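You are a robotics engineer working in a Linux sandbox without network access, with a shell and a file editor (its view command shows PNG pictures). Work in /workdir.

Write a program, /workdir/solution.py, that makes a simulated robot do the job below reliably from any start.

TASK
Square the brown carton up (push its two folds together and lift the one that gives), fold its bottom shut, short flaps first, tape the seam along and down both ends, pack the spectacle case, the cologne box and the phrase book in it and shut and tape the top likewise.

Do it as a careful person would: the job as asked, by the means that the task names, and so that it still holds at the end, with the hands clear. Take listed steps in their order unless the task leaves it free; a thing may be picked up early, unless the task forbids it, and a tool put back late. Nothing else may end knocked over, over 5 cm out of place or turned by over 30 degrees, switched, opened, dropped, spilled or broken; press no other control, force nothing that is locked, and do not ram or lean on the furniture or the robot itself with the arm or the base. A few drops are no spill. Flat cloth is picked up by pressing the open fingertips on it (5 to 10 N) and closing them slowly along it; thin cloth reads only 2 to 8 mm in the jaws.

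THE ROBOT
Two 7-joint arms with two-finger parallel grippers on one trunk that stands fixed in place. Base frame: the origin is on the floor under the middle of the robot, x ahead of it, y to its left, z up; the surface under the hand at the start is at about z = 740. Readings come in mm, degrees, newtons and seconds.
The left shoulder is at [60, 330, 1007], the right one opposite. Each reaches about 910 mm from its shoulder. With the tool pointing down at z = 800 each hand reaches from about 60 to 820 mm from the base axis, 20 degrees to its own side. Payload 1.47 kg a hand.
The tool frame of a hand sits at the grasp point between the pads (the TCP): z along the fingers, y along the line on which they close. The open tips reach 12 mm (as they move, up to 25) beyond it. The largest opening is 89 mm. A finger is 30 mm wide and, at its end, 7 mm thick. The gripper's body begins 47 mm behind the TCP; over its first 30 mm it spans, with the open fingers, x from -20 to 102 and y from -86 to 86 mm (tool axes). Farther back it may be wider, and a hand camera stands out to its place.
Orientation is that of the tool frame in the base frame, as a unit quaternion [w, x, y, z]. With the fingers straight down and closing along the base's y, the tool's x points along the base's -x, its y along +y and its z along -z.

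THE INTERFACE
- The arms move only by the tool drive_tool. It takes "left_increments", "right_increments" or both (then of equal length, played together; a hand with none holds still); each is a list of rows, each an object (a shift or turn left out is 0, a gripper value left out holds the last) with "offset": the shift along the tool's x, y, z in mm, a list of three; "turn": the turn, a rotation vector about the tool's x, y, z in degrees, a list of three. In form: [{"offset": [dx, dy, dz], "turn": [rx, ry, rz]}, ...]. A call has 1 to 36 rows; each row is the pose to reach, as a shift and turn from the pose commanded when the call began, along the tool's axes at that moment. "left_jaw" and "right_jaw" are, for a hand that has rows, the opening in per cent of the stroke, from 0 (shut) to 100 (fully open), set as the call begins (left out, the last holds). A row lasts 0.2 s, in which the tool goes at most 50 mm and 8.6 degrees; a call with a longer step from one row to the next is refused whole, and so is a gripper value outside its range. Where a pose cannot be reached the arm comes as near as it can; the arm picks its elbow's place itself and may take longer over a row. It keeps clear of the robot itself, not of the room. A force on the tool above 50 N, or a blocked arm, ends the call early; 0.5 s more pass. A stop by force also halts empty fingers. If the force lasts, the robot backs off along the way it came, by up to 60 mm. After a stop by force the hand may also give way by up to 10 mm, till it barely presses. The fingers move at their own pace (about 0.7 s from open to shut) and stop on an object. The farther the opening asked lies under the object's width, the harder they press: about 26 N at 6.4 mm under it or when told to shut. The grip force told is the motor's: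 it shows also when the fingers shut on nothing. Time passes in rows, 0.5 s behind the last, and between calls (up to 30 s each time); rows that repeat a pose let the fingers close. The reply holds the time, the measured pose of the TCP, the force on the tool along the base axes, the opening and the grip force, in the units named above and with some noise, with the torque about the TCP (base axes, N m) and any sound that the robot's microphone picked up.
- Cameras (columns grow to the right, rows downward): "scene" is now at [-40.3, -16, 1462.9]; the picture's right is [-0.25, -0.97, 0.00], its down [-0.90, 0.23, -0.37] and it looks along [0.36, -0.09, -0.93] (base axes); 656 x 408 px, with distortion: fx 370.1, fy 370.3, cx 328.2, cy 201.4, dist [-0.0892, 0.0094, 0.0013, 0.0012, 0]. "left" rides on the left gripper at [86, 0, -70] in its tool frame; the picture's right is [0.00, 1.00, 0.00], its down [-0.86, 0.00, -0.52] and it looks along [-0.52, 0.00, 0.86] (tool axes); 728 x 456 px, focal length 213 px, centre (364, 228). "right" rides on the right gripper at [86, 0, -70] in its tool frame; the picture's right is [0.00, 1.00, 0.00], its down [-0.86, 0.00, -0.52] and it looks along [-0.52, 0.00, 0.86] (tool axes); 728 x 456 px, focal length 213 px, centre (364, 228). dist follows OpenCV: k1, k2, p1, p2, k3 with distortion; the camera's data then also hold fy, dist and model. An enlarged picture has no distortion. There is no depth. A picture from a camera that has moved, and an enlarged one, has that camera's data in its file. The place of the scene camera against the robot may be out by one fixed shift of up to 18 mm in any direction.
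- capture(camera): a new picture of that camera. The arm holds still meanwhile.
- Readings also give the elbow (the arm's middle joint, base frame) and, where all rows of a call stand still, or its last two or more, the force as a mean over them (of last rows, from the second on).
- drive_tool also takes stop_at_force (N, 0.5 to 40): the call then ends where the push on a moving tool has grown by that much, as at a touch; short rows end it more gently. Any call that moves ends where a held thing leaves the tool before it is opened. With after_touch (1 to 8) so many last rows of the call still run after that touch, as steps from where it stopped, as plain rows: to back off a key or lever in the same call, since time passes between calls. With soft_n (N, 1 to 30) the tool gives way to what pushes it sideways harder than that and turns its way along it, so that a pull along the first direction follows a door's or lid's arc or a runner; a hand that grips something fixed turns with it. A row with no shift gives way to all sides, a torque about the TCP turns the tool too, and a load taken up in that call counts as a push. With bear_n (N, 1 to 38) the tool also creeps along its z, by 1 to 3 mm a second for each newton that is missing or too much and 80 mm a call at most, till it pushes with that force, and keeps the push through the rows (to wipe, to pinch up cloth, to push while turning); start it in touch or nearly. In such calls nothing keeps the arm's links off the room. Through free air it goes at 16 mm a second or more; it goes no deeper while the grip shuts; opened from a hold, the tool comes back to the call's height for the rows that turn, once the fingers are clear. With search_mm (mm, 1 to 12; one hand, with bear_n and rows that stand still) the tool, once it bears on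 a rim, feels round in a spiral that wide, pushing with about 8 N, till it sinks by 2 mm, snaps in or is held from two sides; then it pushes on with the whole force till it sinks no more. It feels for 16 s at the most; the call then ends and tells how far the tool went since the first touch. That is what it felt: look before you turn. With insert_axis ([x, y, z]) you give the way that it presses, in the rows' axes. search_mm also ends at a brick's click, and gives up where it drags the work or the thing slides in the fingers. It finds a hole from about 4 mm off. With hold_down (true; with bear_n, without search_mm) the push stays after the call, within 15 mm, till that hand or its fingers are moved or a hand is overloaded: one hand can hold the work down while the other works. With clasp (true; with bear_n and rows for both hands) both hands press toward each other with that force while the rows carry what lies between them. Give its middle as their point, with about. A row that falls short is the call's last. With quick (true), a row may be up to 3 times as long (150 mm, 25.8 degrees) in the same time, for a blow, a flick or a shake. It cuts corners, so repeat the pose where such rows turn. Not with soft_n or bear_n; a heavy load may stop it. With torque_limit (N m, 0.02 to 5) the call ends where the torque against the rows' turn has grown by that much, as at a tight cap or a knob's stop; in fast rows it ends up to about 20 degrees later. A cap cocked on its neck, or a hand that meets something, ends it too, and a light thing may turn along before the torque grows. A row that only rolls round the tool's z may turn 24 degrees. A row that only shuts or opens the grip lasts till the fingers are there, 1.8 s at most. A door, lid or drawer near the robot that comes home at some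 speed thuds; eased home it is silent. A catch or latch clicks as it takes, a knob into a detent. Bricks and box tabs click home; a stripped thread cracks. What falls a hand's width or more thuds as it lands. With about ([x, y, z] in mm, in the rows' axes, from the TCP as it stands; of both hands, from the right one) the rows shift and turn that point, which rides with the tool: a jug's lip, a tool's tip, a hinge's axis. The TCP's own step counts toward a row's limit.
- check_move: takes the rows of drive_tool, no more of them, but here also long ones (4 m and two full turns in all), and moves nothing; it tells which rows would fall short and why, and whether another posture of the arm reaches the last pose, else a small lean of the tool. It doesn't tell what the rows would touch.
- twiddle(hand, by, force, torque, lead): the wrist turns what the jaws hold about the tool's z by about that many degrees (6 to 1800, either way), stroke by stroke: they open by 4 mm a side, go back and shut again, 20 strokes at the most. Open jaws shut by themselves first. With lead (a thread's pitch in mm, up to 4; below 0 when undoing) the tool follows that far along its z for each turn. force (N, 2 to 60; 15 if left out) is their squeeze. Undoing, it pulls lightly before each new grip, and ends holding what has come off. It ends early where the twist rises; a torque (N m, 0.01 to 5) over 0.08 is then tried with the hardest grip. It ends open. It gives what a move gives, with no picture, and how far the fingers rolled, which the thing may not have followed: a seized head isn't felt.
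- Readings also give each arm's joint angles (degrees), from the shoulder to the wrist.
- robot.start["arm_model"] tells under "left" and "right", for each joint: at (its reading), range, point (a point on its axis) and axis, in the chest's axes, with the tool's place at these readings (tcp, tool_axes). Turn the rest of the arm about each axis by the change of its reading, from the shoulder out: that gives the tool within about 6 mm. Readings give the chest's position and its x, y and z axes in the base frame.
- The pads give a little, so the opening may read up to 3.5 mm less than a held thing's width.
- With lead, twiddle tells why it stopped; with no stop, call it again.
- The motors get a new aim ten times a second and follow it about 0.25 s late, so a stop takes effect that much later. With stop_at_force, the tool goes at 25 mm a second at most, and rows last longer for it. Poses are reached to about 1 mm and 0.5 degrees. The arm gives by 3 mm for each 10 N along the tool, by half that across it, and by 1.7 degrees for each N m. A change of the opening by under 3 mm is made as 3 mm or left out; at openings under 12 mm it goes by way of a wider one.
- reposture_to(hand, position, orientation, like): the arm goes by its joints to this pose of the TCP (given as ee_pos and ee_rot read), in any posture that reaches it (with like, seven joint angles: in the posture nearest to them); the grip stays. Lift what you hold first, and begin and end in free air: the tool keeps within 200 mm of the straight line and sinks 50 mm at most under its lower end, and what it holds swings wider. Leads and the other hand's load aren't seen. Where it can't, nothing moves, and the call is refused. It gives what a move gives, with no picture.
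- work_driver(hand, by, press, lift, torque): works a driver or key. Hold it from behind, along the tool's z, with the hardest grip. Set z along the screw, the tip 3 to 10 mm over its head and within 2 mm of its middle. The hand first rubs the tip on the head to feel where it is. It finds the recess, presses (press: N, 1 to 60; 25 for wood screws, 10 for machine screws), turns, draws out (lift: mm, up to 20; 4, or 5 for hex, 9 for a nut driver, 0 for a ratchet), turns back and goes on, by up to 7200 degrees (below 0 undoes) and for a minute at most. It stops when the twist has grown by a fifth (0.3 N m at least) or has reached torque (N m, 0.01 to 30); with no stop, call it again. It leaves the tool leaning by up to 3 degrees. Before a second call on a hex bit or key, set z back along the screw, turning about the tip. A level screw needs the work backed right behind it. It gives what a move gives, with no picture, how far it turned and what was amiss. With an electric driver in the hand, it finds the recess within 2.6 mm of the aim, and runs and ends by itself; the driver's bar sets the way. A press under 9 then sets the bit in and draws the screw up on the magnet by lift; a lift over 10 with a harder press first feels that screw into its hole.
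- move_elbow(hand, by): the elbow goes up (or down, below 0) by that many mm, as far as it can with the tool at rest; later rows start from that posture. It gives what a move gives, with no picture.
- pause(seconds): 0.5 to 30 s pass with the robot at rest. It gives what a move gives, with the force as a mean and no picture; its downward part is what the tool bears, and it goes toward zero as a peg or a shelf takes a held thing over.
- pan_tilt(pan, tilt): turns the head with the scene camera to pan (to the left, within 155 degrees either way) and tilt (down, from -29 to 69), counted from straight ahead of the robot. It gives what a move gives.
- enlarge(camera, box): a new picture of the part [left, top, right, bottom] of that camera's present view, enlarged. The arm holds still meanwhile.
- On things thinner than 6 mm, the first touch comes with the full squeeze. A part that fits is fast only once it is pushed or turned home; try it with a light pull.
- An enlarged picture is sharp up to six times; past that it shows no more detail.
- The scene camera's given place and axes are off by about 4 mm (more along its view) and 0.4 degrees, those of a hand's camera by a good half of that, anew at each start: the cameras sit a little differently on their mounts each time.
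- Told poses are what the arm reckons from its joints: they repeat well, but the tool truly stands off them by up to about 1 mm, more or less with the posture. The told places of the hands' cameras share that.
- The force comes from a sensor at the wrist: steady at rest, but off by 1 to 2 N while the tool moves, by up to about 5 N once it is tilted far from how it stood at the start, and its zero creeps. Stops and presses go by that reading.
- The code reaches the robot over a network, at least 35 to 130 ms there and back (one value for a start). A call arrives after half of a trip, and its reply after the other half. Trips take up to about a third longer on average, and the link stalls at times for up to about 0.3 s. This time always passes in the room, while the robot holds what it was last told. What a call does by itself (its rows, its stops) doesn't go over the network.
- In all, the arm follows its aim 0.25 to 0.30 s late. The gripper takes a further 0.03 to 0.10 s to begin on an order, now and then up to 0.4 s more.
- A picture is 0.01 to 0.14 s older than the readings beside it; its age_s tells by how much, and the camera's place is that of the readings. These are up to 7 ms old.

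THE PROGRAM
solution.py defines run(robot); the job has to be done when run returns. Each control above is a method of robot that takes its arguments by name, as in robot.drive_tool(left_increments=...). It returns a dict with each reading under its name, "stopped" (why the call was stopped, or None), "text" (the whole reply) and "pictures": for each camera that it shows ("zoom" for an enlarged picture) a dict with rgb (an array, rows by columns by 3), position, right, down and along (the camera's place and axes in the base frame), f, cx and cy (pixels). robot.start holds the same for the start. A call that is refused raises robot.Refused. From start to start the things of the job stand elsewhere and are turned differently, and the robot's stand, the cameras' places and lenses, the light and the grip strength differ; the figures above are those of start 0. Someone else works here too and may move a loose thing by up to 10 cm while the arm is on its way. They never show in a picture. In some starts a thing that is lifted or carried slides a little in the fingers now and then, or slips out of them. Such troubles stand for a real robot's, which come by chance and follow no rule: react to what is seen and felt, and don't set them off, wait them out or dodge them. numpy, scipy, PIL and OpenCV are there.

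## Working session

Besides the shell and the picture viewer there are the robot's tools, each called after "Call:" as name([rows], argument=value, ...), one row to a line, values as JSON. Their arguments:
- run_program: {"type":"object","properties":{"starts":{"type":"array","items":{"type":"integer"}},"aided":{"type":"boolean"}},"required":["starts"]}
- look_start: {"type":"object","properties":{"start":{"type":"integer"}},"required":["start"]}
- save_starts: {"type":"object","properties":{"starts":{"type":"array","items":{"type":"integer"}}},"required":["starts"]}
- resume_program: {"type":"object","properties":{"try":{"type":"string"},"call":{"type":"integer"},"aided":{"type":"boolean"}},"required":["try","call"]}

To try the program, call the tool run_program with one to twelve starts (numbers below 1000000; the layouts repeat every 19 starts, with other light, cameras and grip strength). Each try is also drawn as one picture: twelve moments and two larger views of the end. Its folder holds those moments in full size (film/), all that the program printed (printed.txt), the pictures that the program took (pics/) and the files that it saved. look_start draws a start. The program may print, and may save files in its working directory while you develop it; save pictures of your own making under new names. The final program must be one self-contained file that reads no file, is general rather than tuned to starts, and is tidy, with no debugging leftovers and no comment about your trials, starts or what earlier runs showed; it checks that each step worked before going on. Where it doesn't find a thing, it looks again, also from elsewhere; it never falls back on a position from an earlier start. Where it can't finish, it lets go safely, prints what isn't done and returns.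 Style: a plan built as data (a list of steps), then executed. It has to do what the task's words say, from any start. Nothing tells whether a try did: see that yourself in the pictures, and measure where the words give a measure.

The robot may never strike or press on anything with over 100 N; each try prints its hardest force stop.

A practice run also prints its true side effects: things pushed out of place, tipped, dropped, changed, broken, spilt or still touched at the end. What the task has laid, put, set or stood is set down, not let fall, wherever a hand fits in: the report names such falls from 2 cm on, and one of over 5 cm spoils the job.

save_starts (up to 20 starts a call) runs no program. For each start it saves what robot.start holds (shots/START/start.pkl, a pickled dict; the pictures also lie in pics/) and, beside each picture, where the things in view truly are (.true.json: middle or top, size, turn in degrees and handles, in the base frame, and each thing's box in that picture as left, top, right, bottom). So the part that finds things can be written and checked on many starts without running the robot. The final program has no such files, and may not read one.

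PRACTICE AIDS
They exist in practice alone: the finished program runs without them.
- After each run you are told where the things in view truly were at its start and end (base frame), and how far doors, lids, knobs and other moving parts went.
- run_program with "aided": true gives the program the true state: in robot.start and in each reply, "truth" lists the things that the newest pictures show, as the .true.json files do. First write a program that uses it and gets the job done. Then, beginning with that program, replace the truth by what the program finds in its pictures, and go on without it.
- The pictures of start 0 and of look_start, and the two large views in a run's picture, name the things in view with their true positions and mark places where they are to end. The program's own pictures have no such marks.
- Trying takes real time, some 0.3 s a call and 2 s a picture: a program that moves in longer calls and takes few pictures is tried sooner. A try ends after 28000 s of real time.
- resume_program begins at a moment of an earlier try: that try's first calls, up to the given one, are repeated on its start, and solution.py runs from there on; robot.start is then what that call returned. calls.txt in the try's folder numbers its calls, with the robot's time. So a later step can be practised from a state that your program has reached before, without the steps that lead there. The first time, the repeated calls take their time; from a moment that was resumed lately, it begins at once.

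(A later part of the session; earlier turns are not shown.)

```bash
mkdir -p /workdir/dev; cd /workdir; cat > dev/base.py <<'EOF'
import json, math
import numpy as np
from scipy.spatial.transform import Rotation as Rot

def unit(v):
    v = np.asarray(v, float); return v / np.linalg.norm(v)
def frame(z, x):
    z = unit(z); x = np.asarray(x, float); x = unit(x - z * (x @ z))
    return np.column_stack([x, np.cross(z, x), z])
def quat2R(q): return Rot.from_quat([q[1], q[2], q[3], q[0]]).as_matrix()
def R2quat(R):
    q = Rot.from_matrix(R).as_quat(); return [float(q[3]), float(q[0]), float(q[1]), float(q[2])]
def rot(axis, deg): return Rot.from_rotvec(unit(axis) * math.radians(deg)).as_matrix()

class Bot:
    def __init__(s, robot):
        s.r = robot; s.last = robot.start
        s.cmd = {h: s.meas(h) for h in ('left', 'right')}
    def meas(s, h): return np.array(s.last[h + '_ee_pos'], float), quat2R(s.last[h + '_ee_rot'])
    def call(s, name, **k):
        s.last = getattr(s.r, name)(**k); return s.last
    def rows(s, h, poses):
        p0, R0 = s.cmd[h]
        return [{'offset': [float(v) for v in R0.T @ (p - p0)], 'turn': [float(v) for v in Rot.from_matrix(R0.T @ R).as_rotvec(degrees=True)]} for p, R in poses]
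    def line(s, a, b, step=40, turn=8):
        (p0, R0), (p1, R1) = a, b
        rv = Rot.from_matrix(R0.T @ R1).as_rotvec()
        n = max(1, math.ceil(max(np.linalg.norm(p1 - p0) / step, np.degrees(np.linalg.norm(rv)) / turn)))
        return [(p0 + (p1 - p0) * i / n, R0 @ Rot.from_rotvec(rv * i / n).as_matrix()) for i in range(1, n + 1)]
    def play(s, paths, jaw=None, **k):
        n = max(len(p) for p in paths.values())
        paths = {h: p + [p[-1]] * (n - len(p)) for h, p in paths.items()}
        for i in range(0, n, 36):
            a = {h + '_increments': s.rows(h, p[i:i + 36]) for h, p in paths.items()}
            if jaw and i == 0: a.update({h + '_jaw': v for h, v in jaw.items()})
            r = s.call('drive_tool', **a, **k)
            for h, p in paths.items(): s.cmd[h] = p[i:i + 36][-1]
            if r['stopped']:
                print('STOPPED', r['stopped'])
                for h in paths: s.cmd[h] = s.meas(h)
                break
        return s.last
    def go(s, h, p=None, R=None, step=40, jaw=None, **k):
        p = s.cmd[h][0] if p is None else np.asarray(p, float); R = s.cmd[h][1] if R is None else R
        r = s.play({h: s.line(s.cmd[h], (p, R), step)}, None if jaw is None else {h: jaw}, **k)
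        m = s.meas(h)
        print('go', h, p.round(1), 'err', (m[0] - p).round(1), np.degrees(Rot.from_matrix(m[1].T @ R).magnitude()).round(1), 'F', r[h + '_contact_force'], 'w', r[h + '_width'], 'q', r[h + '_joint angles'])
        return r
def truth(r): return {t['name']: t for t in r['truth']}
EOF
cat > dev/e1.py <<'EOF'
def look_pose(target, d, dist, up):
    # tool pose so that the hand camera looks along d at target from dist
    cam = frame(d, up)  # x=up(approx), z=along
    along_t = np.array([-0.517, 0, 0.856]); up_t = np.array([0.856, 0, 0.517])
    Rt = np.column_stack([up_t, np.cross(along_t, up_t), along_t])
    R = cam @ Rt.T
    c = np.asarray(target, float) - unit(d) * dist
    return c - R @ np.array([86, 0, -70.]), R
def run(robot):
    b = Bot(robot)
    print(type(robot), [a for a in dir(robot) if not a.startswith('_')])
    print(robot.start['truth'])
    r = b.go('left', [384, 150, 1078])
    print(r['text']); print(r.keys(), r['pictures'].keys())
    b.go('right', [420, -480, 1050])
    b.call('pan_tilt', pan=-3, tilt=40)
    r = b.call('capture', camera='scene')
    print(r['text']); print(r.keys(), r['pictures'].keys())
    b.call('enlarge', camera='scene', box=[250, 130, 450, 255])
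    b.go('left', *look_pose([740, -123, 873], [1, 0, -0.6], 260, [0, 0, 1]))
    b.call('capture', camera='left')
    b.call('enlarge', camera='left', box=[180, 80, 364, 228])
    b.call('enlarge', camera='left', box=[364, 80, 548, 228])
    b.call('enlarge', camera='left', box=[180, 200, 364, 348])
    b.call('enlarge', camera='left', box=[364, 200, 548, 348])
    b.go('left', [384, 150, 1078], frame([0, 0, -1], [-1, 0, 0]))
    g = np.array([445, -539, 769.])
    b.go('right', *look_pose(g, [0, 0, -1], 260, [-1, 0, 0]))
    b.call('capture', camera='right')
    b.call('enlarge', camera='right', box=[244, 80, 484, 230])
    b.call('enlarge', camera='right', box=[244, 200, 484, 350])
    b.call('enlarge', camera='right', box=[184, 78, 544, 378])
EOF
cat dev/base.py dev/e1.py > solution.py
```

```text
(no output)
```

Call:
run_program(starts=[3], aided=true)

```text
start 3: the program ran to its end; ended at 16 s after 17 calls; force stops 0; side effects: none; picture: runs/002_start3/film.png
truly, at the start (base frame, mm): brown carton middle [379.0, -158.0, 742.0], turned -102.0 degrees; spectacle case middle [364.0, 185.0, 757.0], turned -34.0 degrees; brown carton inside top [337.0, -150.0, 813.0], turned -102.0 degrees; cologne box middle [506.0, 60.0, 758.0], turned -98.0 degrees; phrase book middle [618.0, 166.0, 753.0], turned 23.0 degrees; brown carton back top flap middle [433.0, -312.0, 751.0], turned to 0.0 degrees (shut 90.0, open 0.0); brown carton back wall middle [351.0, -295.0, 751.0], turned to 178.0 degrees (shut 90.0, open 0.0); brown carton front top flap middle [461.0, -175.0, 742.0], turned to 0.0 degrees (shut 90.0, open 0.0); brown carton left top flap middle [464.0, -140.0, 748.0], turned to 0.0 degrees (shut 90.0, open 0.0); brown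 carton left wall middle [386.0, -124.0, 748.0], turned to 2.0 degrees (shut 90.0, open 0.0); brown carton back bottom flap middle [269.0, -279.0, 751.0], turned to 0.0 degrees (shut 90.0, open 0.0); brown carton front bottom flap middle [296.0, -142.0, 742.0], turned to 0.0 degrees (shut 90.0, open 0.0); brown carton left bottom flap middle [307.0, -108.0, 748.0], turned to 0.0 degrees (shut 90.0, open 0.0); red tape gun middle [445.0, -539.0, 769.0], turned 15.0 degrees; carton leaflet middle [765.0, -123.0, 873.0], turned -85.0 degrees; grey paperback book middle [780.0, 420.0, 1055.0], turned -84.0 degrees
truly, at the end (base frame, mm): brown carton middle [379.0, -158.0, 742.0], turned -102.0 degrees; spectacle case middle [364.0, 185.0, 757.0], turned -34.0 degrees; brown carton inside top [337.0, -150.0, 813.0], turned -102.0 degrees; cologne box middle [506.0, 60.0, 758.0], turned -98.0 degrees; phrase book middle [618.0, 166.0, 753.0], turned 23.0 degrees; red tape gun middle [445.0, -539.0, 769.0], turned 15.0 degrees; brown carton right top flap middle [422.0, -346.0, 744.0], turned to -0.0 degrees (shut 90.0, open 0.0); brown carton back top flap middle [433.0, -312.0, 751.0], turned to 0.0 degrees (shut 90.0, open 0.0); brown carton right wall middle [344.0, -330.0, 744.0], turned to 2.0 degrees (shut 90.0, open 0.0); brown carton left bottom flap middle [307.0, -108.0, 748.0], turned to 0.0 degrees (shut 90.0, open 0.0); brown carton back wall middle [351.0, -295.0, 751.0], turned to 178.0 degrees (shut 90.0, open 0.0); brown carton front bottom flap middle [296.0, -142.0, 742.0], turned to 0.0 degrees (shut 90.0, open 0.0); brown carton right bottom flap middle [265.0, -314.0, 744.0], turned to -0.0 degrees (shut 90.0, open 0.0); brown carton left wall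 middle [386.0, -124.0, 748.0], turned to 2.0 degrees (shut 90.0, open 0.0); brown carton back bottom flap middle [269.0, -279.0, 751.0], turned to 0.0 degrees (shut 90.0, open 0.0); brown carton front top flap middle [461.0, -175.0, 742.0], turned to 0.0 degrees (shut 90.0, open 0.0)
truly, parts that move: brown carton back top flap turns from 90 (shut) to 0 (open) degrees: 0 at the start, 0 to 0 on the way, 0 at the end; brown carton back wall turns from 90 (shut) to 0 (open) degrees: 178 at the start, 178 to 178 on the way, 178 at the end; brown carton front top flap turns from 90 (shut) to 0 (open) degrees: 0 at the start, 0 to 0 on the way, 0 at the end; brown carton left top flap turns from 90 (shut) to 0 (open) degrees: 0 at the start, 0 to 0 on the way, 0 at the end; brown carton left wall turns from 90 (shut) to 0 (open) degrees: 2 at the start, 2 to 2 on the way, 2 at the end; brown carton back bottom flap turns from 90 (shut) to 0 (open) degrees: 0 at the start, 0 to 0 on the way, 0 at the end; brown carton front bottom flap turns from 90 (shut) to 0 (open) degrees: 0 at the start, 0 to 0 on the way, 0 at the end; brown carton left bottom flap turns from 90 (shut) to 0 (open) degrees: 0 at the start, 0 to 0 on the way, 0 at the end
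, 'shut_open': [90.0, 0.0]}, {'name': 'red tape gun', 'centre': [445.0, -539.0, 769.0], 'size': [307.0, 125.0, 58.0], 'yaw': 15.0, 'tilt': 0, 'foot_top_z': [740.0, 798.0], 'handles': [[360.0, -580.0, 769.0]]}, {'name': 'carton leaflet', 'centre': [765.0, -123.0, 873.0], 'size': [420.0, 193.0, 265.0], 'yaw': -85.0, 'tilt': 0, 'foot_top_z': [740.0, 1005.0]}, {'name': 'grey paperback book', 'centre': [780.0, 420.0, 1055.0], 'size': [129.0, 198.0, 10.0], 'yaw': -84.0, 'tilt': 0, 'foot_top_z': [1050.0, 1060.0]}]
go left [ 384.  150. 1078.] err [-0.8  0.5 -1.1] 0.1 F [0.0, 0.1, -0.3] w 88.8 q [40.9, -21.5, -9.6, 119.9, -3.7, 81.4, -147.5]
time: 1.0
left_ee_pos: [383.2, 150.5, 1076.9]
left_ee_rot: [0.001, 0.001, 1.0, 0.001]
left_contact_force: [0.0, 0.1, -0.3]
left_torque: [-0.01, 0.01, 0.01]
left_width: 88.8
left_finger_force: 0.1
left_joint angles: [40.9, -21.5, -9.6, 119.9, -3.7, 81.4, -147.5]
left_elbow: [21.0, 375.0, 1298.8]
right_ee_pos: [445.6, -268.2, 1033.4]
right_ee_rot: [0.0, 0.001, 1.0, 0.0]
right_contact_force: [-0.1, 0.0, -0.1]
right_torque: [0.0, -0.01, 0.01]
right_width: 88.8
right_finger_force: 0.1
right_joint angles: [90.8, -46.2, -58.7, 120.6, -38.2, 88.3, -136.4]
right_elbow: [107.9, -521.9, 1228.8]
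left joints allow a turn about the tool's z of: [30.0, -360.0]
chest position: [0.1, -0.1, 1007.0]
chest axes: [[1.0, 0.0, 0.0], [0.0, 1.0, 0.0], [0.0, 0.0, 1.0]]
head pan, tilt: [5.8, 57.6]
dict_keys(['stopped', 'text', 'time', 'left_ee_pos', 'left_ee_rot', 'left_contact_force', 'left_torque', 'left_width', 'left_finger_force', 'left_joint angles', 'left_elbow', 'right_ee_pos', 'right_ee_rot', 'right_contact_force', 'right_torque', 'right_width', 'right_finger_force', 'right_joint angles', 'right_elbow', "left joints allow a turn about the tool's z of", 'chest position', 'chest axes', 'head pan, tilt', 'truth', 'pictures']) dict_keys([])
go right [ 420. -480. 1050.] err [-0.6 -0.4 -0.6] 0.1 F [0.0, 0.1, -0.1] w 88.8 q [71.3, -60.4, -57.1, 116.5, -48.1, 101.6, -158.6]
taken
dict_keys(['stopped', 'text', 'taken', 'truth', 'pictures']) dict_keys(['scene'])
go left [ 587.3 -123.   921. ] err [-92.  126.3  72.3] 82.6 F [1.8, 0.4, -1.2] w 88.8 q [14.5, 46.7, 67.5, 90.7, -87.6, 122.5, -175.4]
go left [ 384.  150. 1078.] err [-263.5 -143.9  -99.2] 82.6 F [1.4, 0.0, 1.7] w 88.8 q [-72.6, 65.4, 161.0, 177.2, -81.4, 43.9, 28.5]
go right [ 482.4 -539.   924.6] err [0.3 0.3 0.2] 0.2 F [0.3, 0.0, -0.1] w 88.8 q [110.1, -58.1, -98.5, 83.5, -51.4, 116.8, -168.5]
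```

```bash
cd /workdir; ls runs/002_start3 runs/002_start3/*/; cat runs/002_start3/calls.txt | cut -c1-300; head -c 700 runs/002_start3/printed.txt
```

```text
runs/002_start3:
calls.txt
film
film.png
pics
printed.txt
solution.py

runs/002_start3/film/:
00_0s.png
01_0s.png
02_4s.png
03_4s.png
04_4s.png
05_4s.png
06_13s.png
07_13s.png
08_13s.png
09_13s.png
10_16s.png
11_16s.png

runs/002_start3/pics/:
000_left.json
000_left.png
000_right.json
000_right.png
000_scene.json
000_scene.png
004_scene.json
004_scene.png
005_zoom.json
005_zoom.png
007_left.json
007_left.png
008_zoom.json
008_zoom.png
009_zoom.json
009_zoom.png
010_zoom.json
010_zoom.png
011_zoom.json
011_zoom.png
015_right.json
015_right.png
016_zoom.json
016_zoom.png
017_zoom.json
017_zoom.png
018_zoom.json
018_zoom.png
1 1.0 s drive_tool
2 2.8 s drive_tool
3 4.0 s pan_tilt
4 4.1 s capture
5 4.1 s enlarge
6 7.5 s drive_tool
7 7.5 s capture
8 7.6 s enlarge
9 7.6 s enlarge
10 7.7 s enlarge
11 7.7 s enlarge
12 13.1 s drive_tool
13 15.3 s drive_tool
14 15.4 s capture
15 15.4 s enlarge
16 15.5 s enlarge
17 15.5 s enlarge
<class '__main__.Robot'> ['Refused', 'start']
[{'name': 'brown carton', 'centre': [379.0, -158.0, 742.0], 'size': [210.0, 96.0, 4.0], 'yaw': -102.0, 'tilt': 0, 'foot_top_z': [740.0, 743.0]}, {'name': 'spectacle case', 'centre': [364.0, 185.0, 757.0], 'size': [150.0, 54.0, 34.0], 'yaw': -34.0, 'tilt': 0, 'foot_top_z': [740.0, 774.0]}, {'name': 'brown carton inside', 'top': [337.0, -150.0, 813.0], 'size': [198.0, 128.0], 'yaw': -102.0}, {'name': 'cologne box', 'centre': [506.0, 60.0, 758.0], 'size': [56.0, 100.0, 36.0], 'yaw': -98.0, 'tilt': 0, 'foot_top_z': [740.0, 776.0]}, {'name': 'phrase book', 'centre': [618.0, 166.0, 753.0], 'size': [58.0, 84.0, 26.0], 'yaw': 23.0, 'tilt': 0, 'foot_top_z
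```

View /workdir/runs/002_start3/film.png

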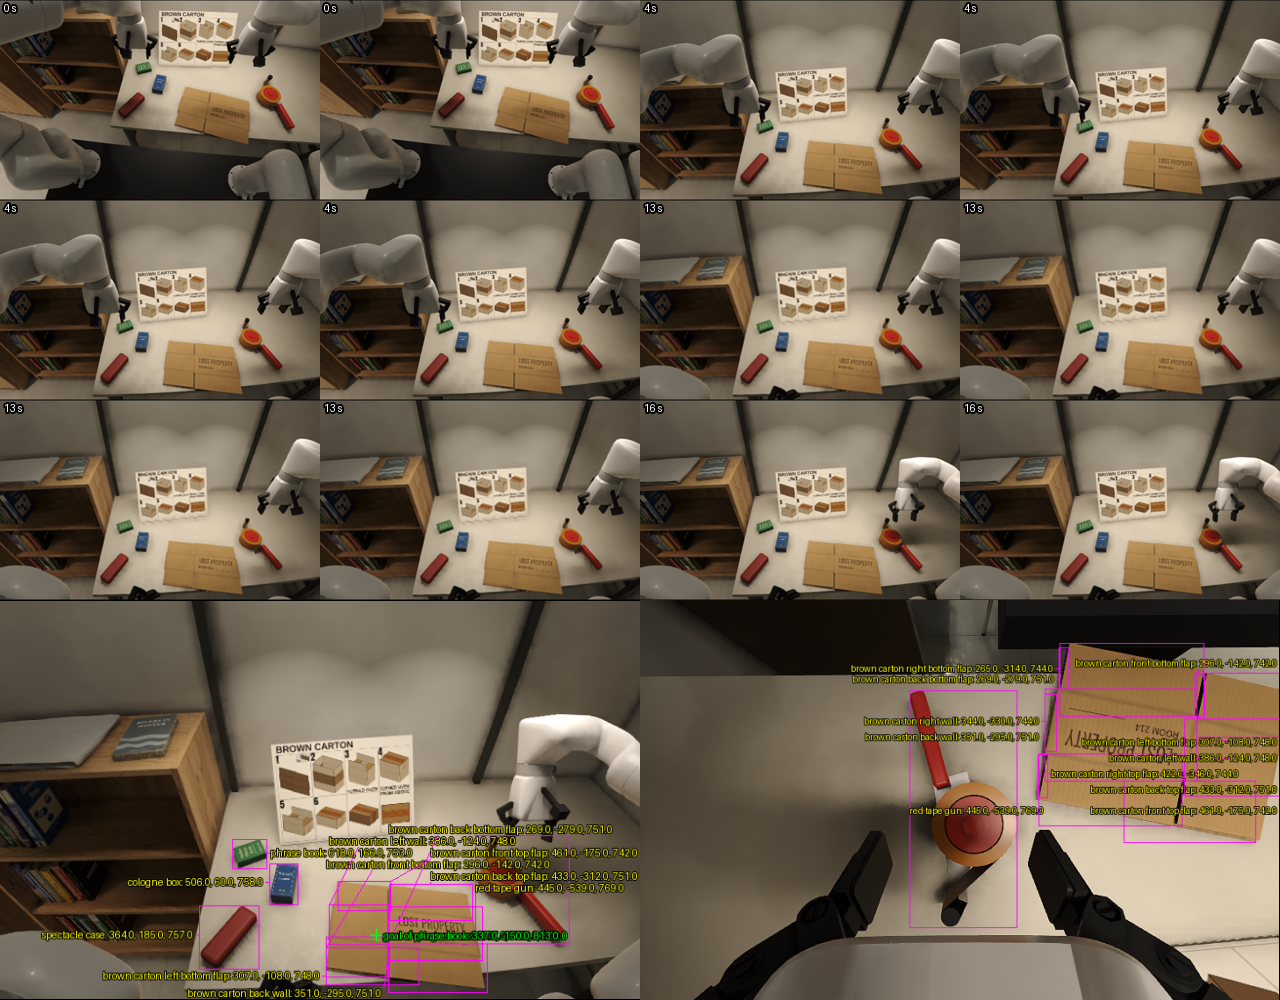

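View /workdir/runs/002_start3/pics/005_zoom.png

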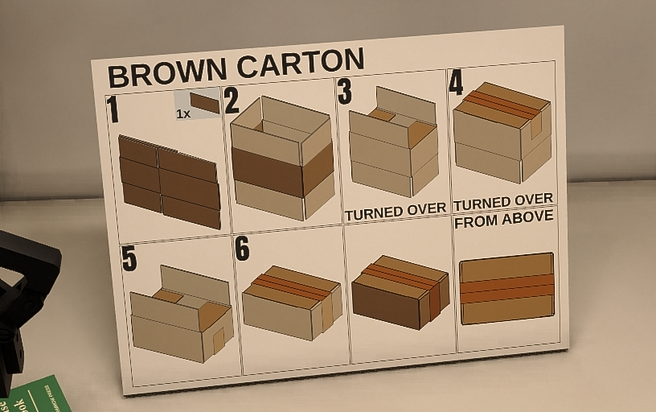

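View /workdir/runs/002_start3/pics/018_zoom.png

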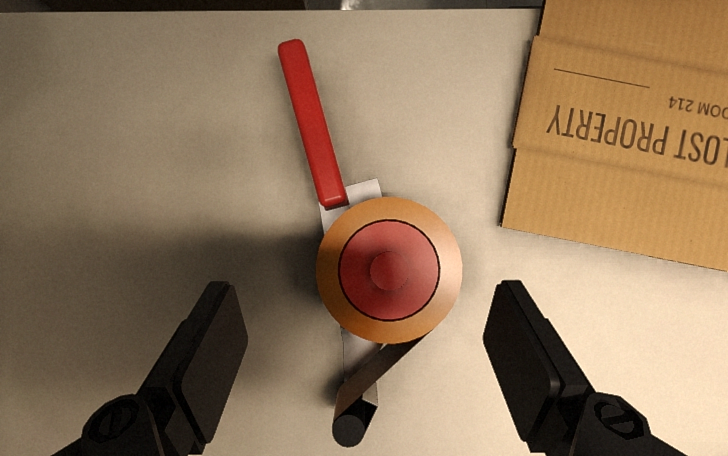

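View /workdir/runs/002_start3/pics/017_zoom.png

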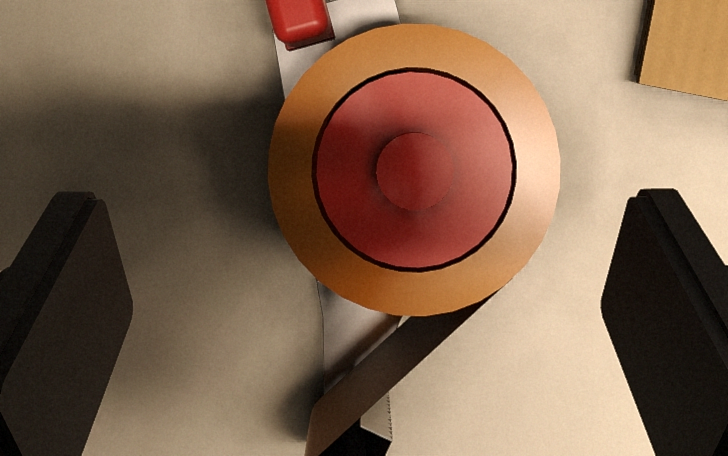

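```bash
cd /workdir; cat > dev/kin.py <<'EOF'
import pickle, numpy as np, math, sys
sys.path.insert(0,'/workdir/dev')
from base import *
def skew(a): return np.array([[0,-a[2],a[1]],[a[2],0,-a[0]],[-a[1],a[0],0.]])
class Arm:
    def __init__(s, model, chest=(0,0,1007.)):
        s.q0=np.array(model['at']); s.rng=np.array(model['range']); s.pt=np.array(model['point'])+chest
        s.ax=np.array([unit(a) for a in model['axis']]); s.tcp=np.array(model['tcp'])+chest
        s.R0=Rot.from_matrix(np.array(model['tool_axes']).T).as_matrix()
        s.K=[skew(a) for a in s.ax]; s.K2=[k@k for k in s.K]
    def fk(s,q):
        R=np.eye(3); t=np.zeros(3); P=np.empty((7,3)); A=np.empty((7,3))
        for i in range(7):
            P[i]=R@s.pt[i]+t; A[i]=R@s.ax[i]
            a=math.radians(q[i]-s.q0[i]); Ri=np.eye(3)+math.sin(a)*s.K[i]+(1-math.cos(a))*s.K2[i]
            t=t+R@(s.pt[i]-Ri@s.pt[i]); R=R@Ri
        return R@s.tcp+t,R@s.R0,P,A
    def ik(s,p,R,q,n=60,margin=2):
        q=np.array(q,float); lo=s.rng[:,0]+margin; hi=s.rng[:,1]-margin
        for _ in range(n):
            pp,RR,P,A=s.fk(q)
            e=np.r_[p-pp,300*Rot.from_matrix(R@RR.T).as_rotvec()]
            if np.linalg.norm(e)<0.3: break
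            J=np.vstack([np.cross(A,pp-P).T,300*A.T])
            w=np.ones(7)
            for _ in range(3):
                Jw=J*w; dq=np.degrees(w*(Jw.T@np.linalg.solve(Jw@Jw.T+100*np.eye(6),e)))
                bad=((q+dq>hi)&(q>hi-1e-3))|((q+dq<lo)&(q<lo+1e-3))
                if not bad.any(): break
                w[bad]=0
            q=np.clip(q+dq*min(1,15/max(1e-9,np.abs(dq).max())),lo,hi)
        return q,np.linalg.norm(e)
    def follow(s,poses,q):
        out=[];worst=0
        for p,R in poses:
            q,e=s.ik(p,R,q); out.append(q); worst=max(worst,e)
        return np.array(out),worst
S=pickle.load(open('/workdir/shots/3/start.pkl','rb'))
ARM={h:Arm(S['arm_model'][h]) for h in ('left','right')}
if __name__=='__main__':
    np.set_printoptions(precision=1,suppress=True)
    for i in range(19):
        d=pickle.load(open(f'/workdir/shots/{i}/start.pkl','rb'))
        print(i,*[ (np.array(d[h+'_joint angles']).astype(int).tolist(), np.array(d[h+'_ee_pos']).astype(int).tolist(), float((np.linalg.norm(ARM[h].fk(d[h+'_joint angles'])[0]-d[h+'_ee_pos'])).round(1))) for h in ARM])
    for h in ARM:
        p,R,P,A=ARM[h].fk(np.zeros(7)); print(h,p,R,P,A,sep='\n')
EOF
python3 dev/kin.py
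```

```text
0 ([41, -13, -2, 112, 0, 80, -141], [384, 75, 1078], 0.2) ([71, -35, -51, 120, -27, 84, -151], [441, -311, 1051], 0.3)
1 ([86, -42, -50, 125, -31, 85, -132], [407, 220, 1038], 0.3) ([80, -16, -49, 122, -13, 68, -142], [439, -145, 996], 0.4)
2 ([27, 10, 14, 97, -2, 72, -137], [462, -14, 1008], 0.2) ([81, -40, -65, 115, -36, 85, -154], [481, -372, 1030], 0.3)
3 ([40, -11, -12, 118, -2, 72, -151], [439, 143, 1028], 0.2) ([90, -46, -58, 120, -38, 88, -136], [445, -268, 1033], 0.6)
4 ([31, -7, 9, 106, 1, 81, -139], [389, 36, 1081], 0.4) ([-95, -23, 68, 106, 22, 83, 147], [493, -438, 1066], 0.4)
5 ([21, -1, 5, 115, 0, 66, -153], [476, 121, 989], 0.6) ([76, -32, -43, 119, -21, 85, -140], [409, -212, 1074], 0.4)
6 ([27, -1, 4, 112, 0, 69, -147], [456, 78, 1005], 0.8) ([-65, -38, 52, 127, 30, 80, 154], [432, -313, 1017], 0.3)
7 ([28, -2, 3, 110, 0, 71, -147], [455, 80, 1018], 0.5) ([74, -36, -56, 126, -30, 77, -148], [444, -295, 1006], 0.7)
8 ([59, -14, -30, 119, -7, 73, -148], [437, 152, 1029], 0.8) ([76, -28, -43, 116, -19, 85, -141], [418, -196, 1081], 0.7)
9 ([40, -12, -13, 115, -3, 77, -152], [436, 154, 1057], 0.4) ([73, -45, -41, 126, -27, 90, -138], [379, -264, 1065], 0.8)
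10 ([38, -19, -15, 126, -5, 72, -155], [418, 199, 1025], 0.6) ([-71, 24, 96, 113, -26, 71, -146], [516, -218, 984], 0.7)
11 ([41, -8, -12, 110, -1, 77, -150], [446, 124, 1058], 0.3) ([73, -43, -41, 126, -27, 89, -139], [383, -258, 1065], 0.3)
12 ([38, -16, -14, 125, -4, 70, -153], [426, 179, 1013], 0.3) ([83, -20, -49, 117, -15, 76, -141], [437, -153, 1041], 0.4)
13 ([38, -15, -14, 126, -4, 69, -153], [427, 176, 1006], 0.6) ([90, -33, -62, 123, -30, 75, -139], [456, -226, 1000], 0.5)
14 ([32, -6, 9, 104, 1, 80, -138], [390, 26, 1079], 0.5) ([72, -47, -39, 125, -28, 94, -138], [372, -275, 1081], 0.4)
15 ([19, -1, 7, 114, 0, 67, -152], [475, 115, 991], 0.4) ([72, -46, -39, 124, -28, 94, -138], [373, -274, 1082], 0.7)
16 ([30, -6, -1, 112, 0, 73, -150], [449, 110, 1034], 0.4) ([76, -30, -44, 119, -21, 83, -140], [414, -206, 1066], 0.4)
17 ([39, -16, -14, 122, -4, 73, -153], [426, 178, 1031], 0.7) ([83, -27, -49, 120, -21, 79, -138], [425, -181, 1044], 0.5)
18 ([9, 4, 20, 108, -1, 67, -149], [493, 86, 988], 0.5) ([69, -35, -54, 119, -28, 83, -155], [449, -340, 1046], 0.6)
left
[ -41.2  330.1 1889.4]
[[-1. -0. -0.]
 [ 0. -1.  0.]
 [-0.  0.  1.]]
[[  60.   330.  1007. ]
 [  60.   330.  1007. ]
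 [  60.   330.  1300. ]
 [ 112.4  330.  1300. ]
 [  34.9  330.  1642.6]
 [  34.9  330.  1642.6]
 [ -41.1  330.  1739.6]]
[[ 0.  0. -1.]
 [-0.  1.  0.]
 [ 0. -0. -1.]
 [-0.  1. -0.]
 [ 0. -0. -1.]
 [ 0.  1. -0.]
 [ 0. -0. -1.]]
right
[ -41.1 -330.1 1889.3]
[[-1. -0. -0.]
 [ 0. -1. -0.]
 [-0. -0.  1.]]
[[  60.  -330.  1007. ]
 [  60.  -330.  1007. ]
 [  60.  -330.  1300. ]
 [ 112.5 -330.1 1300. ]
 [  35.  -330.  1642.5]
 [  35.  -330.  1642.5]
 [ -41.1 -330.  1739.5]]
[[ 0.  0.  1.]
 [-0.  1.  0.]
 [-0. -0.  1.]
 [ 0.  1.  0.]
 [-0.  0.  1.]
 [ 0.  1. -0.]
 [-0. -0.  1.]]
```

```bash
cd /workdir; cat > dev/pic.py <<'EOF'
import json, numpy as np, cv2
from PIL import Image
def load(path):
    d=json.load(open(path[:-4]+'.json')); d={k:(np.array(v) if isinstance(v,list) else v) for k,v in d.items()}
    d['rgb']=np.array(Image.open(path).convert('RGB')); return d
def ray(c,uv):
    uv=np.atleast_2d(np.asarray(uv,float)); fy=c.get('fy',c['f'])
    if 'dist' in c and c['dist'] is not None:
        K=np.array([[c['f'],0,c['cx']],[0,fy,c['cy']],[0,0,1.]])
        xy=cv2.undistortPoints(uv[:,None,:],K,np.asarray(c['dist'],float))[:,0]
    else: xy=(uv-[c['cx'],c['cy']])/[c['f'],fy]
    return xy[:,:1]*c['right']+xy[:,1:]*c['down']+c['along']
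def onz(c,uv,z):
    d=ray(c,uv); return c['position']+d*((z-c['position'][2])/d[:,2:])
def proj(c,P):
    Q=np.atleast_2d(P)-c['position']; z=Q@c['along']; x=Q@c['right']/z; y=Q@c['down']/z
    if 'dist' in c and c['dist'] is not None:
        k1,k2,p1,p2,k3=c['dist']; r2=x*x+y*y; g=1+k1*r2+k2*r2*r2+k3*r2**3
        x,y=x*g+2*p1*x*y+p2*(r2+2*x*x), y*g+p1*(r2+2*y*y)+2*p2*x*y
    return np.c_[x*c['f']+c['cx'],y*c.get('fy',c['f'])+c['cy']]
def tri(obs):
    A=np.zeros((3,3)); b=np.zeros(3)
    for c,uv in obs:
        d=ray(c,uv)[0]; d/=np.linalg.norm(d); M=np.eye(3)-np.outer(d,d); A+=M; b+=M@c['position']
    return np.linalg.solve(A,b)
def sheet(paths,out,cols=3,w=600):
    ims=[]
    for p in paths:
        im=np.array(Image.open(p).convert('RGB')); im=cv2.resize(im,(w,int(w*456/728)),interpolation=cv2.INTER_AREA)
        cv2.putText(im,p.split('/')[-1][:-4],(4,14),0,0.5,(255,255,0),1); ims.append(im)
    while len(ims)%cols: ims.append(ims[0]*0)
    Image.fromarray(np.vstack([np.hstack(ims[i:i+cols]) for i in range(0,len(ims),cols)])).save(out)
if __name__=='__main__':
    import sys,glob
    run=sys.argv[1]; run=glob.glob(f'/workdir/runs/{int(run):03d}_*')[0]
    cols=int(sys.argv[2]); w=int(sys.argv[3])
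    ps=sorted(glob.glob(run+'/pics/*.png'))
    sel=sys.argv[4:]
    def ok(p):
        n=p.split('/')[-1]; k=int(n.split('_')[0])
        if not sel: return k>0
        kinds=[s for s in sel if s.isalpha()]; rs=[s for s in sel if not s.isalpha()]
        if kinds and not any(s in n for s in kinds): return False
        if not rs: return k>0
        return any((int(s.split('-')[0])<=k<=int(s.split('-')[-1])) for s in rs)
    ps=[p for p in ps if ok(p)]; print(len(ps),[p.split('/')[-1][:-4] for p in ps])
    sheet(ps,'/tmp/s.png',cols,w)
EOF
cat > /tmp/t.py <<'EOF'
import sys; sys.path.insert(0,'/workdir/dev')
from kin import *; from pic import *
np.set_printoptions(precision=1,suppress=True,linewidth=150)
c=load('/workdir/runs/002_start3/pics/018_zoom.png')
print(onz(c,[[348,430],[388,270]],795), onz(c,[[290,40],[333,205]],785))
def look_pose(target, d, dist, up):
    cam = frame(d, up)
    along_t = np.array([-0.517, 0, 0.856]); up_t = np.array([0.856, 0, 0.517])
    Rt = np.column_stack([up_t, np.cross(along_t, up_t), along_t])
    R = cam @ Rt.T
    c = np.asarray(target, float) - unit(d) * dist
    return c - R @ np.array([86, 0, -70.]), R
g=np.array([575,-510,770.])
for d,up,dist in [([0,0,-1],[1,0,0],300),([0,1,-0.8],[0,0,1],220),([0,-1,-0.8],[0,0,1],220),([-1,0,-0.8],[0,0,1],220),([0,1,-0.8],[0,0,-1],220),([0,-1,-0.8],[0,0,-1],220),([-1,0,-0.8],[0,0,-1],220)]:
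    p,R=look_pose(g,d,dist,up)
    q,e=ARM['right'].ik(p,R,[0,0,0,110,0,70,0],n=300)
    print(d,up,p,R[:,2],q,e)
EOF
python3 /tmp/t.py
```

```text
[[ 592.3 -551.5  795. ]
 [ 476.  -521.9  795. ]] [[ 302.8 -594.7  785. ]
 [ 427.8 -562.7  785. ]]
[0, 0, -1] [1, 0, 0] [ 537.6 -510.   965.6] [ 0.5  0.  -0.9] [ -2.9  -8.  -19.4 136.8  23.   23.4 -41.7] 0.1280041439260739
[0, 1, -0.8] [0, 0, 1] [ 575.  -623.7  813. ] [ 0.   1.  -0.1] [ -58.    97.3   64.2   18.7    0.1  123.8 -114.5] 54.91075890029496
[0, -1, -0.8] [0, 0, 1] [ 575.  -396.3  813. ] [ 0.  -1.  -0.1] [ 13.   49.8   8.2  97.9 -73.7  98.3 150.8] 0.19592998251228655
[-1, 0, -0.8] [0, 0, 1] [ 688.7 -510.   813. ] [-1.   0.  -0.1] [ -6.1  91.8 -27.3  10.5  -0.  150.  146.8] 218.11326264671595
[0, 1, -0.8] [0, 0, -1] [ 575.  -576.9  871.5] [ 0.   0.3 -0.9] [-19.7  34.1 -16.4  86.5  26.8  74.5  45.2] 0.11789361478927805
[0, -1, -0.8] [0, 0, -1] [ 575.  -443.1  871.5] [ 0.  -0.3 -0.9] [ -5.2  16.3  -0.3 114.5 -26.4  50.3 -78.3] 0.0010008581017186238
[-1, 0, -0.8] [0, 0, -1] [ 641.9 -510.   871.5] [-0.3  0.  -0.9] [-11.9  54.3  -6.8  49.9  -0.2  95.4 -16.8] 0.02923437333852505
```

```bash
cd /workdir; cat > dev/devbase.py <<'EOF'
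import json, math, time
import numpy as np
from scipy.spatial.transform import Rotation as Rot
np.set_printoptions(precision=1, suppress=True, linewidth=170)
def unit(v):
    v = np.asarray(v, float); return v / np.linalg.norm(v)
def frame(z, x):
    z = unit(z); x = np.asarray(x, float); x = unit(x - z * (x @ z))
    return np.column_stack([x, np.cross(z, x), z])
def quat2R(q): return Rot.from_quat([q[1], q[2], q[3], q[0]]).as_matrix()
def R2quat(R):
    q = Rot.from_matrix(R).as_quat(); return [float(q[3]), float(q[0]), float(q[1]), float(q[2])]
def rot(axis, deg): return Rot.from_rotvec(unit(axis) * math.radians(deg)).as_matrix()
def V(*a): return np.array(a, float)
X, Y, Z = np.eye(3)
def cs(a): return math.cos(math.radians(a)), math.sin(math.radians(a))
def down(yaw): return frame(-Z, rot(Z, yaw) @ X)
def skew(a): return np.array([[0,-a[2],a[1]],[a[2],0,-a[0]],[-a[1],a[0],0.]])
class Arm:
    def __init__(s, h):
        sg = 1 if h == 'left' else -1
        s.rng = np.array([[-175.0, 175.0], [-116.0, 118.0], [-175.0, 175.0], [-3.0, 181.0], [-175.0, 175.0], [-95.0, 178.0], [-175.0, 175.0]])
        s.pt = np.array([[60, 0, 1007], [60, 0, 1007], [60, 0, 1300], [112.5, 0, 1300], [35, 0, 1642.5], [35, 0, 1642.5], [-41, 0, 1739.5]]) + [0, 330 * sg, 0]
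        s.ax = np.array([-sg * Z, Y, -sg * Z, Y, -sg * Z, Y, -sg * Z]); s.tcp = V(-41, 330 * sg, 1889.4); s.R0 = np.diag([-1., -1, 1])
        s.K = [skew(a) for a in s.ax]; s.K2 = [k @ k for k in s.K]
    def fk(s,q):
        R=np.eye(3); t=np.zeros(3); P=np.empty((7,3)); A=np.empty((7,3))
        for i in range(7):
            P[i]=R@s.pt[i]+t; A[i]=R@s.ax[i]
            a=math.radians(q[i]); Ri=np.eye(3)+math.sin(a)*s.K[i]+(1-math.cos(a))*s.K2[i]
            t=t+R@(s.pt[i]-Ri@s.pt[i]); R=R@Ri
        return R@s.tcp+t,R@s.R0,P,A
    def ik(s,p,R,q,n=200,margin=2):
        q=np.array(q,float); lo=s.rng[:,0]+margin; hi=s.rng[:,1]-margin
        for _ in range(n):
            pp,RR,P,A=s.fk(q)
            e=np.r_[p-pp,300*Rot.from_matrix(R@RR.T).as_rotvec()]
            if np.linalg.norm(e)<0.3: break
            J=np.vstack([np.cross(A,pp-P).T,300*A.T])
            w=np.ones(7)
            for _ in range(3):
                Jw=J*w; dq=np.degrees(w*(Jw.T@np.linalg.solve(Jw@Jw.T+100*np.eye(6),e)))
                bad=((q+dq>hi)&(q>hi-1e-3))|((q+dq<lo)&(q<lo+1e-3))
                if not bad.any(): break
                w[bad]=0
            q=np.clip(q+dq*min(1,15/max(1e-9,np.abs(dq).max())),lo,hi)
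        return q,np.linalg.norm(e)
    def follow(s,poses,q):
        out=[];worst=0
        for p,R in poses:
            q,e=s.ik(p,R,q,60); out.append(q); worst=max(worst,e)
        return np.array(out),worst
ARM = {h: Arm(h) for h in ('left', 'right')}
def look_pose(target, d, dist, up):
    cam = frame(d, up)
    along_t = np.array([-0.517, 0, 0.856]); up_t = np.array([0.856, 0, 0.517])
    Rt = np.column_stack([up_t, np.cross(along_t, up_t), along_t])
    R = Rot.from_matrix(cam @ Rt.T).as_matrix()
    c = np.asarray(target, float) - unit(d) * dist
    return c - R @ np.array([86, 0, -70.]), R
def line(a, b, step=40, turn=8):
    (p0, R0), (p1, R1) = a, b
    rv = Rot.from_matrix(R0.T @ R1).as_rotvec()
    n = max(1, math.ceil(max(np.linalg.norm(p1 - p0) / step, np.degrees(np.linalg.norm(rv)) / turn)))
    return [(p0 + (p1 - p0) * i / n, R0 @ Rot.from_rotvec(rv * i / n).as_matrix()) for i in range(1, n + 1)]
class Bot:
    def __init__(s, robot):
        s.r = robot; s.last = robot.start; s.T = {}; s.n = 0; s.verbose = True
        if 'left_ee_pos' not in s.last: s.call('pause', seconds=0.5)
        s.cmd = {h: s.meas(h) for h in ('left', 'right')}
    def meas(s, h): return np.array(s.last[h + '_ee_pos'], float), quat2R(s.last[h + '_ee_rot'])
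    def F(s, h): return np.array(s.last[h + '_contact_force'])
    def call(s, name, **k):
        r = getattr(s.r, name)(**k); s.n += 1
        if 'left_ee_pos' in r: s.last = r
        if r.get('truth'): s.T.update({t['name'].replace('brown carton ', ''): t for t in r['truth']}); s.fresh = {t['name'].replace('brown carton ', ''): t for t in r['truth']}
        for l in r['text'].split('\n'):
            key = l.split(':')[0]
            if not (key.startswith(('left', 'right', 'chest', 'head', 'time', 'taken'))) and l.strip(): print('   >>', l[:250])
        return r
    def rows(s, h, poses):
        p0, R0 = s.cmd[h]
        return [{'offset': [float(v) for v in R0.T @ (p - p0)], 'turn': [float(v) for v in Rot.from_matrix(R0.T @ R).as_rotvec(degrees=True)]} for p, R in poses]
    def play(s, paths, jaw=None, **k):
        n = max(len(p) for p in paths.values())
        paths = {h: p + [p[-1]] * (n - len(p)) for h, p in paths.items()}
        for i in range(0, n, 36):
            a = {h + '_increments': s.rows(h, p[i:i + 36]) for h, p in paths.items()}
            if jaw and i == 0: a.update({h + '_jaw': v for h, v in jaw.items()})
            r = s.call('drive_tool', **a, **k)
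            for h, p in paths.items(): s.cmd[h] = p[i:i + 36][-1]
            if r['stopped']:
                for h in paths: s.cmd[h] = s.meas(h)
                break
        if s.verbose:
            for h in paths: s.show(h)
        return s.last
    def show(s, h, tag=''):
        m = s.meas(h); p, R = s.cmd[h]; r = s.last
        e = np.degrees(Rot.from_matrix(m[1].T @ R).magnitude())
        print(f'{s.n}{tag} {h[0]}', m[0].round(1), 'e', (m[0] - p).round(1), f'{e:.1f}', 'F', s.F(h), 'w', r[h + '_width'], *(['q', np.array(r[h + '_joint angles']).astype(int)] if e > 3 or np.linalg.norm(m[0]-p) > 6 else []))
    def go(s, h, p=None, R=None, step=40, jaw=None, turn=8, **k):
        p = s.cmd[h][0] if p is None else np.asarray(p, float); R = s.cmd[h][1] if R is None else R
        return s.play({h: line(s.cmd[h], (p, R), step, turn)}, None if jaw is None else {h: jaw}, **k)
    def by(s, h, d, **k): return s.go(h, s.cmd[h][0] + d, **k)
    def jaw(s, h, v, n=3): return s.play({h: [s.cmd[h]] * n}, {h: v})
    def repost(s, h, p, R, seed=(0, 0, 0, 110, 0, 70, 0)):
        p = np.asarray(p, float)
        q, e = ARM[h].ik(p, R, seed)
        s.call('reposture_to', hand=h, position=[float(v) for v in p], orientation=R2quat(R), like=[float(v) for v in q])
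        s.cmd[h] = (p, R)
        if s.verbose: s.show(h, 'R'); print('     q', np.array(s.last[h + '_joint angles']).astype(int), q.astype(int))
    def cap(s, cam): return s.call('capture', camera=cam)['pictures'][cam]
    def zoom(s, cam, c, half=60):
        w, h = (656, 408) if cam == 'scene' else (728, 456)
        hy = half * h / w
        u = min(max(c[0], half), w - half); v = min(max(c[1], hy), h - hy)
        return s.call('enlarge', camera=cam, box=[int(u - half), int(v - hy), int(u + half), int(v + hy)])['pictures']['zoom']
    def angles(s):
        print('   angles', {n.replace(' flap', '').replace('bottom', 'B').replace('top', 'T'): int(t['now']) for n, t in sorted(s.fresh.items()) if 'now' in t}, [(t['centre'], t['yaw'], t['tilt']) for n, t in s.fresh.items() if n == 'brown carton'])
def proj(c,P):
    Q=np.atleast_2d(P)-c['position']; z=Q@c['along']; x=Q@c['right']/z; y=Q@c['down']/z
    if 'dist' in c and c['dist'] is not None:
        k1,k2,p1,p2,k3=c['dist']; r2=x*x+y*y; g=1+k1*r2+k2*r2*r2+k3*r2**3
        x,y=x*g+2*p1*x*y+p2*(r2+2*x*x), y*g+p1*(r2+2*y*y)+2*p2*x*y
    return np.c_[x*c['f']+c['cx'],y*c.get('fy',c['f'])+c['cy']]
EOF
cat > dev/e2.py <<'EOF'
def run(robot):
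    t0 = time.time()
    b = Bot(robot)
    g = V(570, -540, 770)
    for d, up, dist in [([0,0,-1],[1,0,0],300),([0,1,-0.7],[0,0,-1],200),([-1,0,-0.8],[0,0,-1],200),([0,-1,-0.7],[0,0,-1],200)]:
        b.repost('right', *look_pose(g, d, dist, up))
        b.zoom('right', (364, 228), 65 if dist == 300 else 90)
        if dist == 300: b.zoom('right', (364, 300), 200)
    print(time.time() - t0)
EOF
cat dev/devbase.py dev/e2.py > solution.py
```

```text
(no output)
```

Call:
run_program(starts=[3])

```text
start 3: the program ran to its end; ended at 9 s after 9 calls; force stops 0; side effects: none; picture: runs/003_start3/film.png
truly, at the start (base frame, mm): brown carton middle [379.0, -158.0, 742.0], turned -102.0 degrees; spectacle case middle [364.0, 185.0, 757.0], turned -34.0 degrees; brown carton inside top [337.0, -150.0, 813.0], turned -102.0 degrees; cologne box middle [506.0, 60.0, 758.0], turned -98.0 degrees; phrase book middle [618.0, 166.0, 753.0], turned 23.0 degrees; brown carton back top flap middle [433.0, -312.0, 751.0], turned to 0.0 degrees (shut 90.0, open 0.0); brown carton back wall middle [351.0, -295.0, 751.0], turned to 178.0 degrees (shut 90.0, open 0.0); brown carton front top flap middle [461.0, -175.0, 742.0], turned to 0.0 degrees (shut 90.0, open 0.0); brown carton left top flap middle [464.0, -140.0, 748.0], turned to 0.0 degrees (shut 90.0, open 0.0); brown carton left wall middle [386.0, -124.0, 748.0], turned to 2.0 degrees (shut 90.0, open 0.0); brown carton back bottom flap middle [269.0, -279.0, 751.0], turned to 0.0 degrees (shut 90.0, open 0.0); brown carton front bottom flap middle [296.0, -142.0, 742.0], turned to 0.0 degrees (shut 90.0, open 0.0); brown carton left bottom flap middle [307.0, -108.0, 748.0], turned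 to 0.0 degrees (shut 90.0, open 0.0); red tape gun middle [445.0, -539.0, 769.0], turned 15.0 degrees; carton leaflet middle [765.0, -123.0, 873.0], turned -85.0 degrees; grey paperback book middle [780.0, 420.0, 1055.0], turned -84.0 degrees
truly, at the end (base frame, mm): brown carton middle [379.0, -158.0, 742.0], turned -102.0 degrees; spectacle case middle [364.0, 185.0, 757.0], turned -34.0 degrees; brown carton inside top [337.0, -150.0, 813.0], turned -102.0 degrees; cologne box middle [506.0, 60.0, 758.0], turned -98.0 degrees; phrase book middle [618.0, 166.0, 753.0], turned 23.0 degrees; red tape gun middle [445.0, -539.0, 769.0], turned 15.0 degrees; brown carton back top flap middle [433.0, -312.0, 751.0], turned to 0.0 degrees (shut 90.0, open 0.0); brown carton back wall middle [351.0, -295.0, 751.0], turned to 178.0 degrees (shut 90.0, open 0.0); brown carton front top flap middle [461.0, -175.0, 742.0], turned to 0.0 degrees (shut 90.0, open 0.0); brown carton left top flap middle [464.0, -140.0, 748.0], turned to 0.0 degrees (shut 90.0, open 0.0); brown carton back bottom flap middle [269.0, -279.0, 751.0], turned to 0.0 degrees (shut 90.0, open 0.0); brown carton left wall middle [386.0, -124.0, 748.0], turned to 2.0 degrees (shut 90.0, open 0.0); brown carton left bottom flap middle [307.0, -108.0, 748.0], turned to 0.0 degrees (shut 90.0, open 0.0); carton leaflet middle [765.0, -123.0, 873.0], turned -85.0 degrees; brown carton front bottom flap middle [296.0, -142.0, 742.0], turned to 0.0 degrees (shut 90.0, open 0.0); grey paperback book middle [780.0, 420.0, 1055.0], turned -84.0 degrees
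truly, parts that move: brown carton back top flap turns from 90 (shut) to 0 (open) degrees: 0 at the start, 0 to 0 on the way, 0 at the end; brown carton back wall turns from 90 (shut) to 0 (open) degrees: 178 at the start, 178 to 178 on the way, 178 at the end; brown carton front top flap turns from 90 (shut) to 0 (open) degrees: 0 at the start, 0 to 0 on the way, 0 at the end; brown carton left top flap turns from 90 (shut) to 0 (open) degrees: 0 at the start, 0 to 0 on the way, 0 at the end; brown carton left wall turns from 90 (shut) to 0 (open) degrees: 2 at the start, 2 to 2 on the way, 2 at the end; brown carton back bottom flap turns from 90 (shut) to 0 (open) degrees: 0 at the start, 0 to 0 on the way, 0 at the end; brown carton front bottom flap turns from 90 (shut) to 0 (open) degrees: 0 at the start, 0 to 0 on the way, 0 at the end; brown carton left bottom flap turns from 90 (shut) to 0 (open) degrees: 0 at the start, 0 to 0 on the way, 0 at the end
1R r [ 532.6 -540.5  964.6] e [ 0.  -0.5 -1. ] 0.2 F [-0.1  0.2 -0.3] w 88.8
     q [ -2  -6 -23 134  26  25 -47] [ -4  -6 -21 134  26  25 -47]
   >> 5.60 times; it has an f, cx and cy of its own
   >> 1.82 times; it has an f, cx and cy of its own
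4R r [ 569.8 -597.3  855. ] e [-0.2 -0.4 -0.5] 0.1 F [-0.2 -0.3 -0.1] w 88.8
     q [-22  39 -17  81  30  78  41] [-22  38 -17  81  30  78  41]
   >> 4.04 times; it has an f, cx and cy of its own
6R r [ 621.3 -540.   858.3] e [ 0.   0.  -0.7] 0.2 F [ 0.1 -0.4 -0.2] w 88.8
     q [-14  50  -6  58  -1  90 -19] [-13  50  -8  58   0  90 -19]
   >> 4.04 times; it has an f, cx and cy of its own
8R r [ 569.9 -482.8  855.8] e [-0.1  0.3  0.3] 0.3 F [ 0.4  0.4 -0.2] w 88.8
     q [ -7  18  -1 115 -32  47 -76] [ -6  18  -2 115 -31  46 -76]
   >> 4.04 times; it has an f, cx and cy of its own
8.209929943084717
```

```bash
cd /workdir; python3 dev/pic.py 3 2 728
```

```text
5 ['002_zoom', '003_zoom', '006_zoom', '008_zoom', '010_zoom']
```

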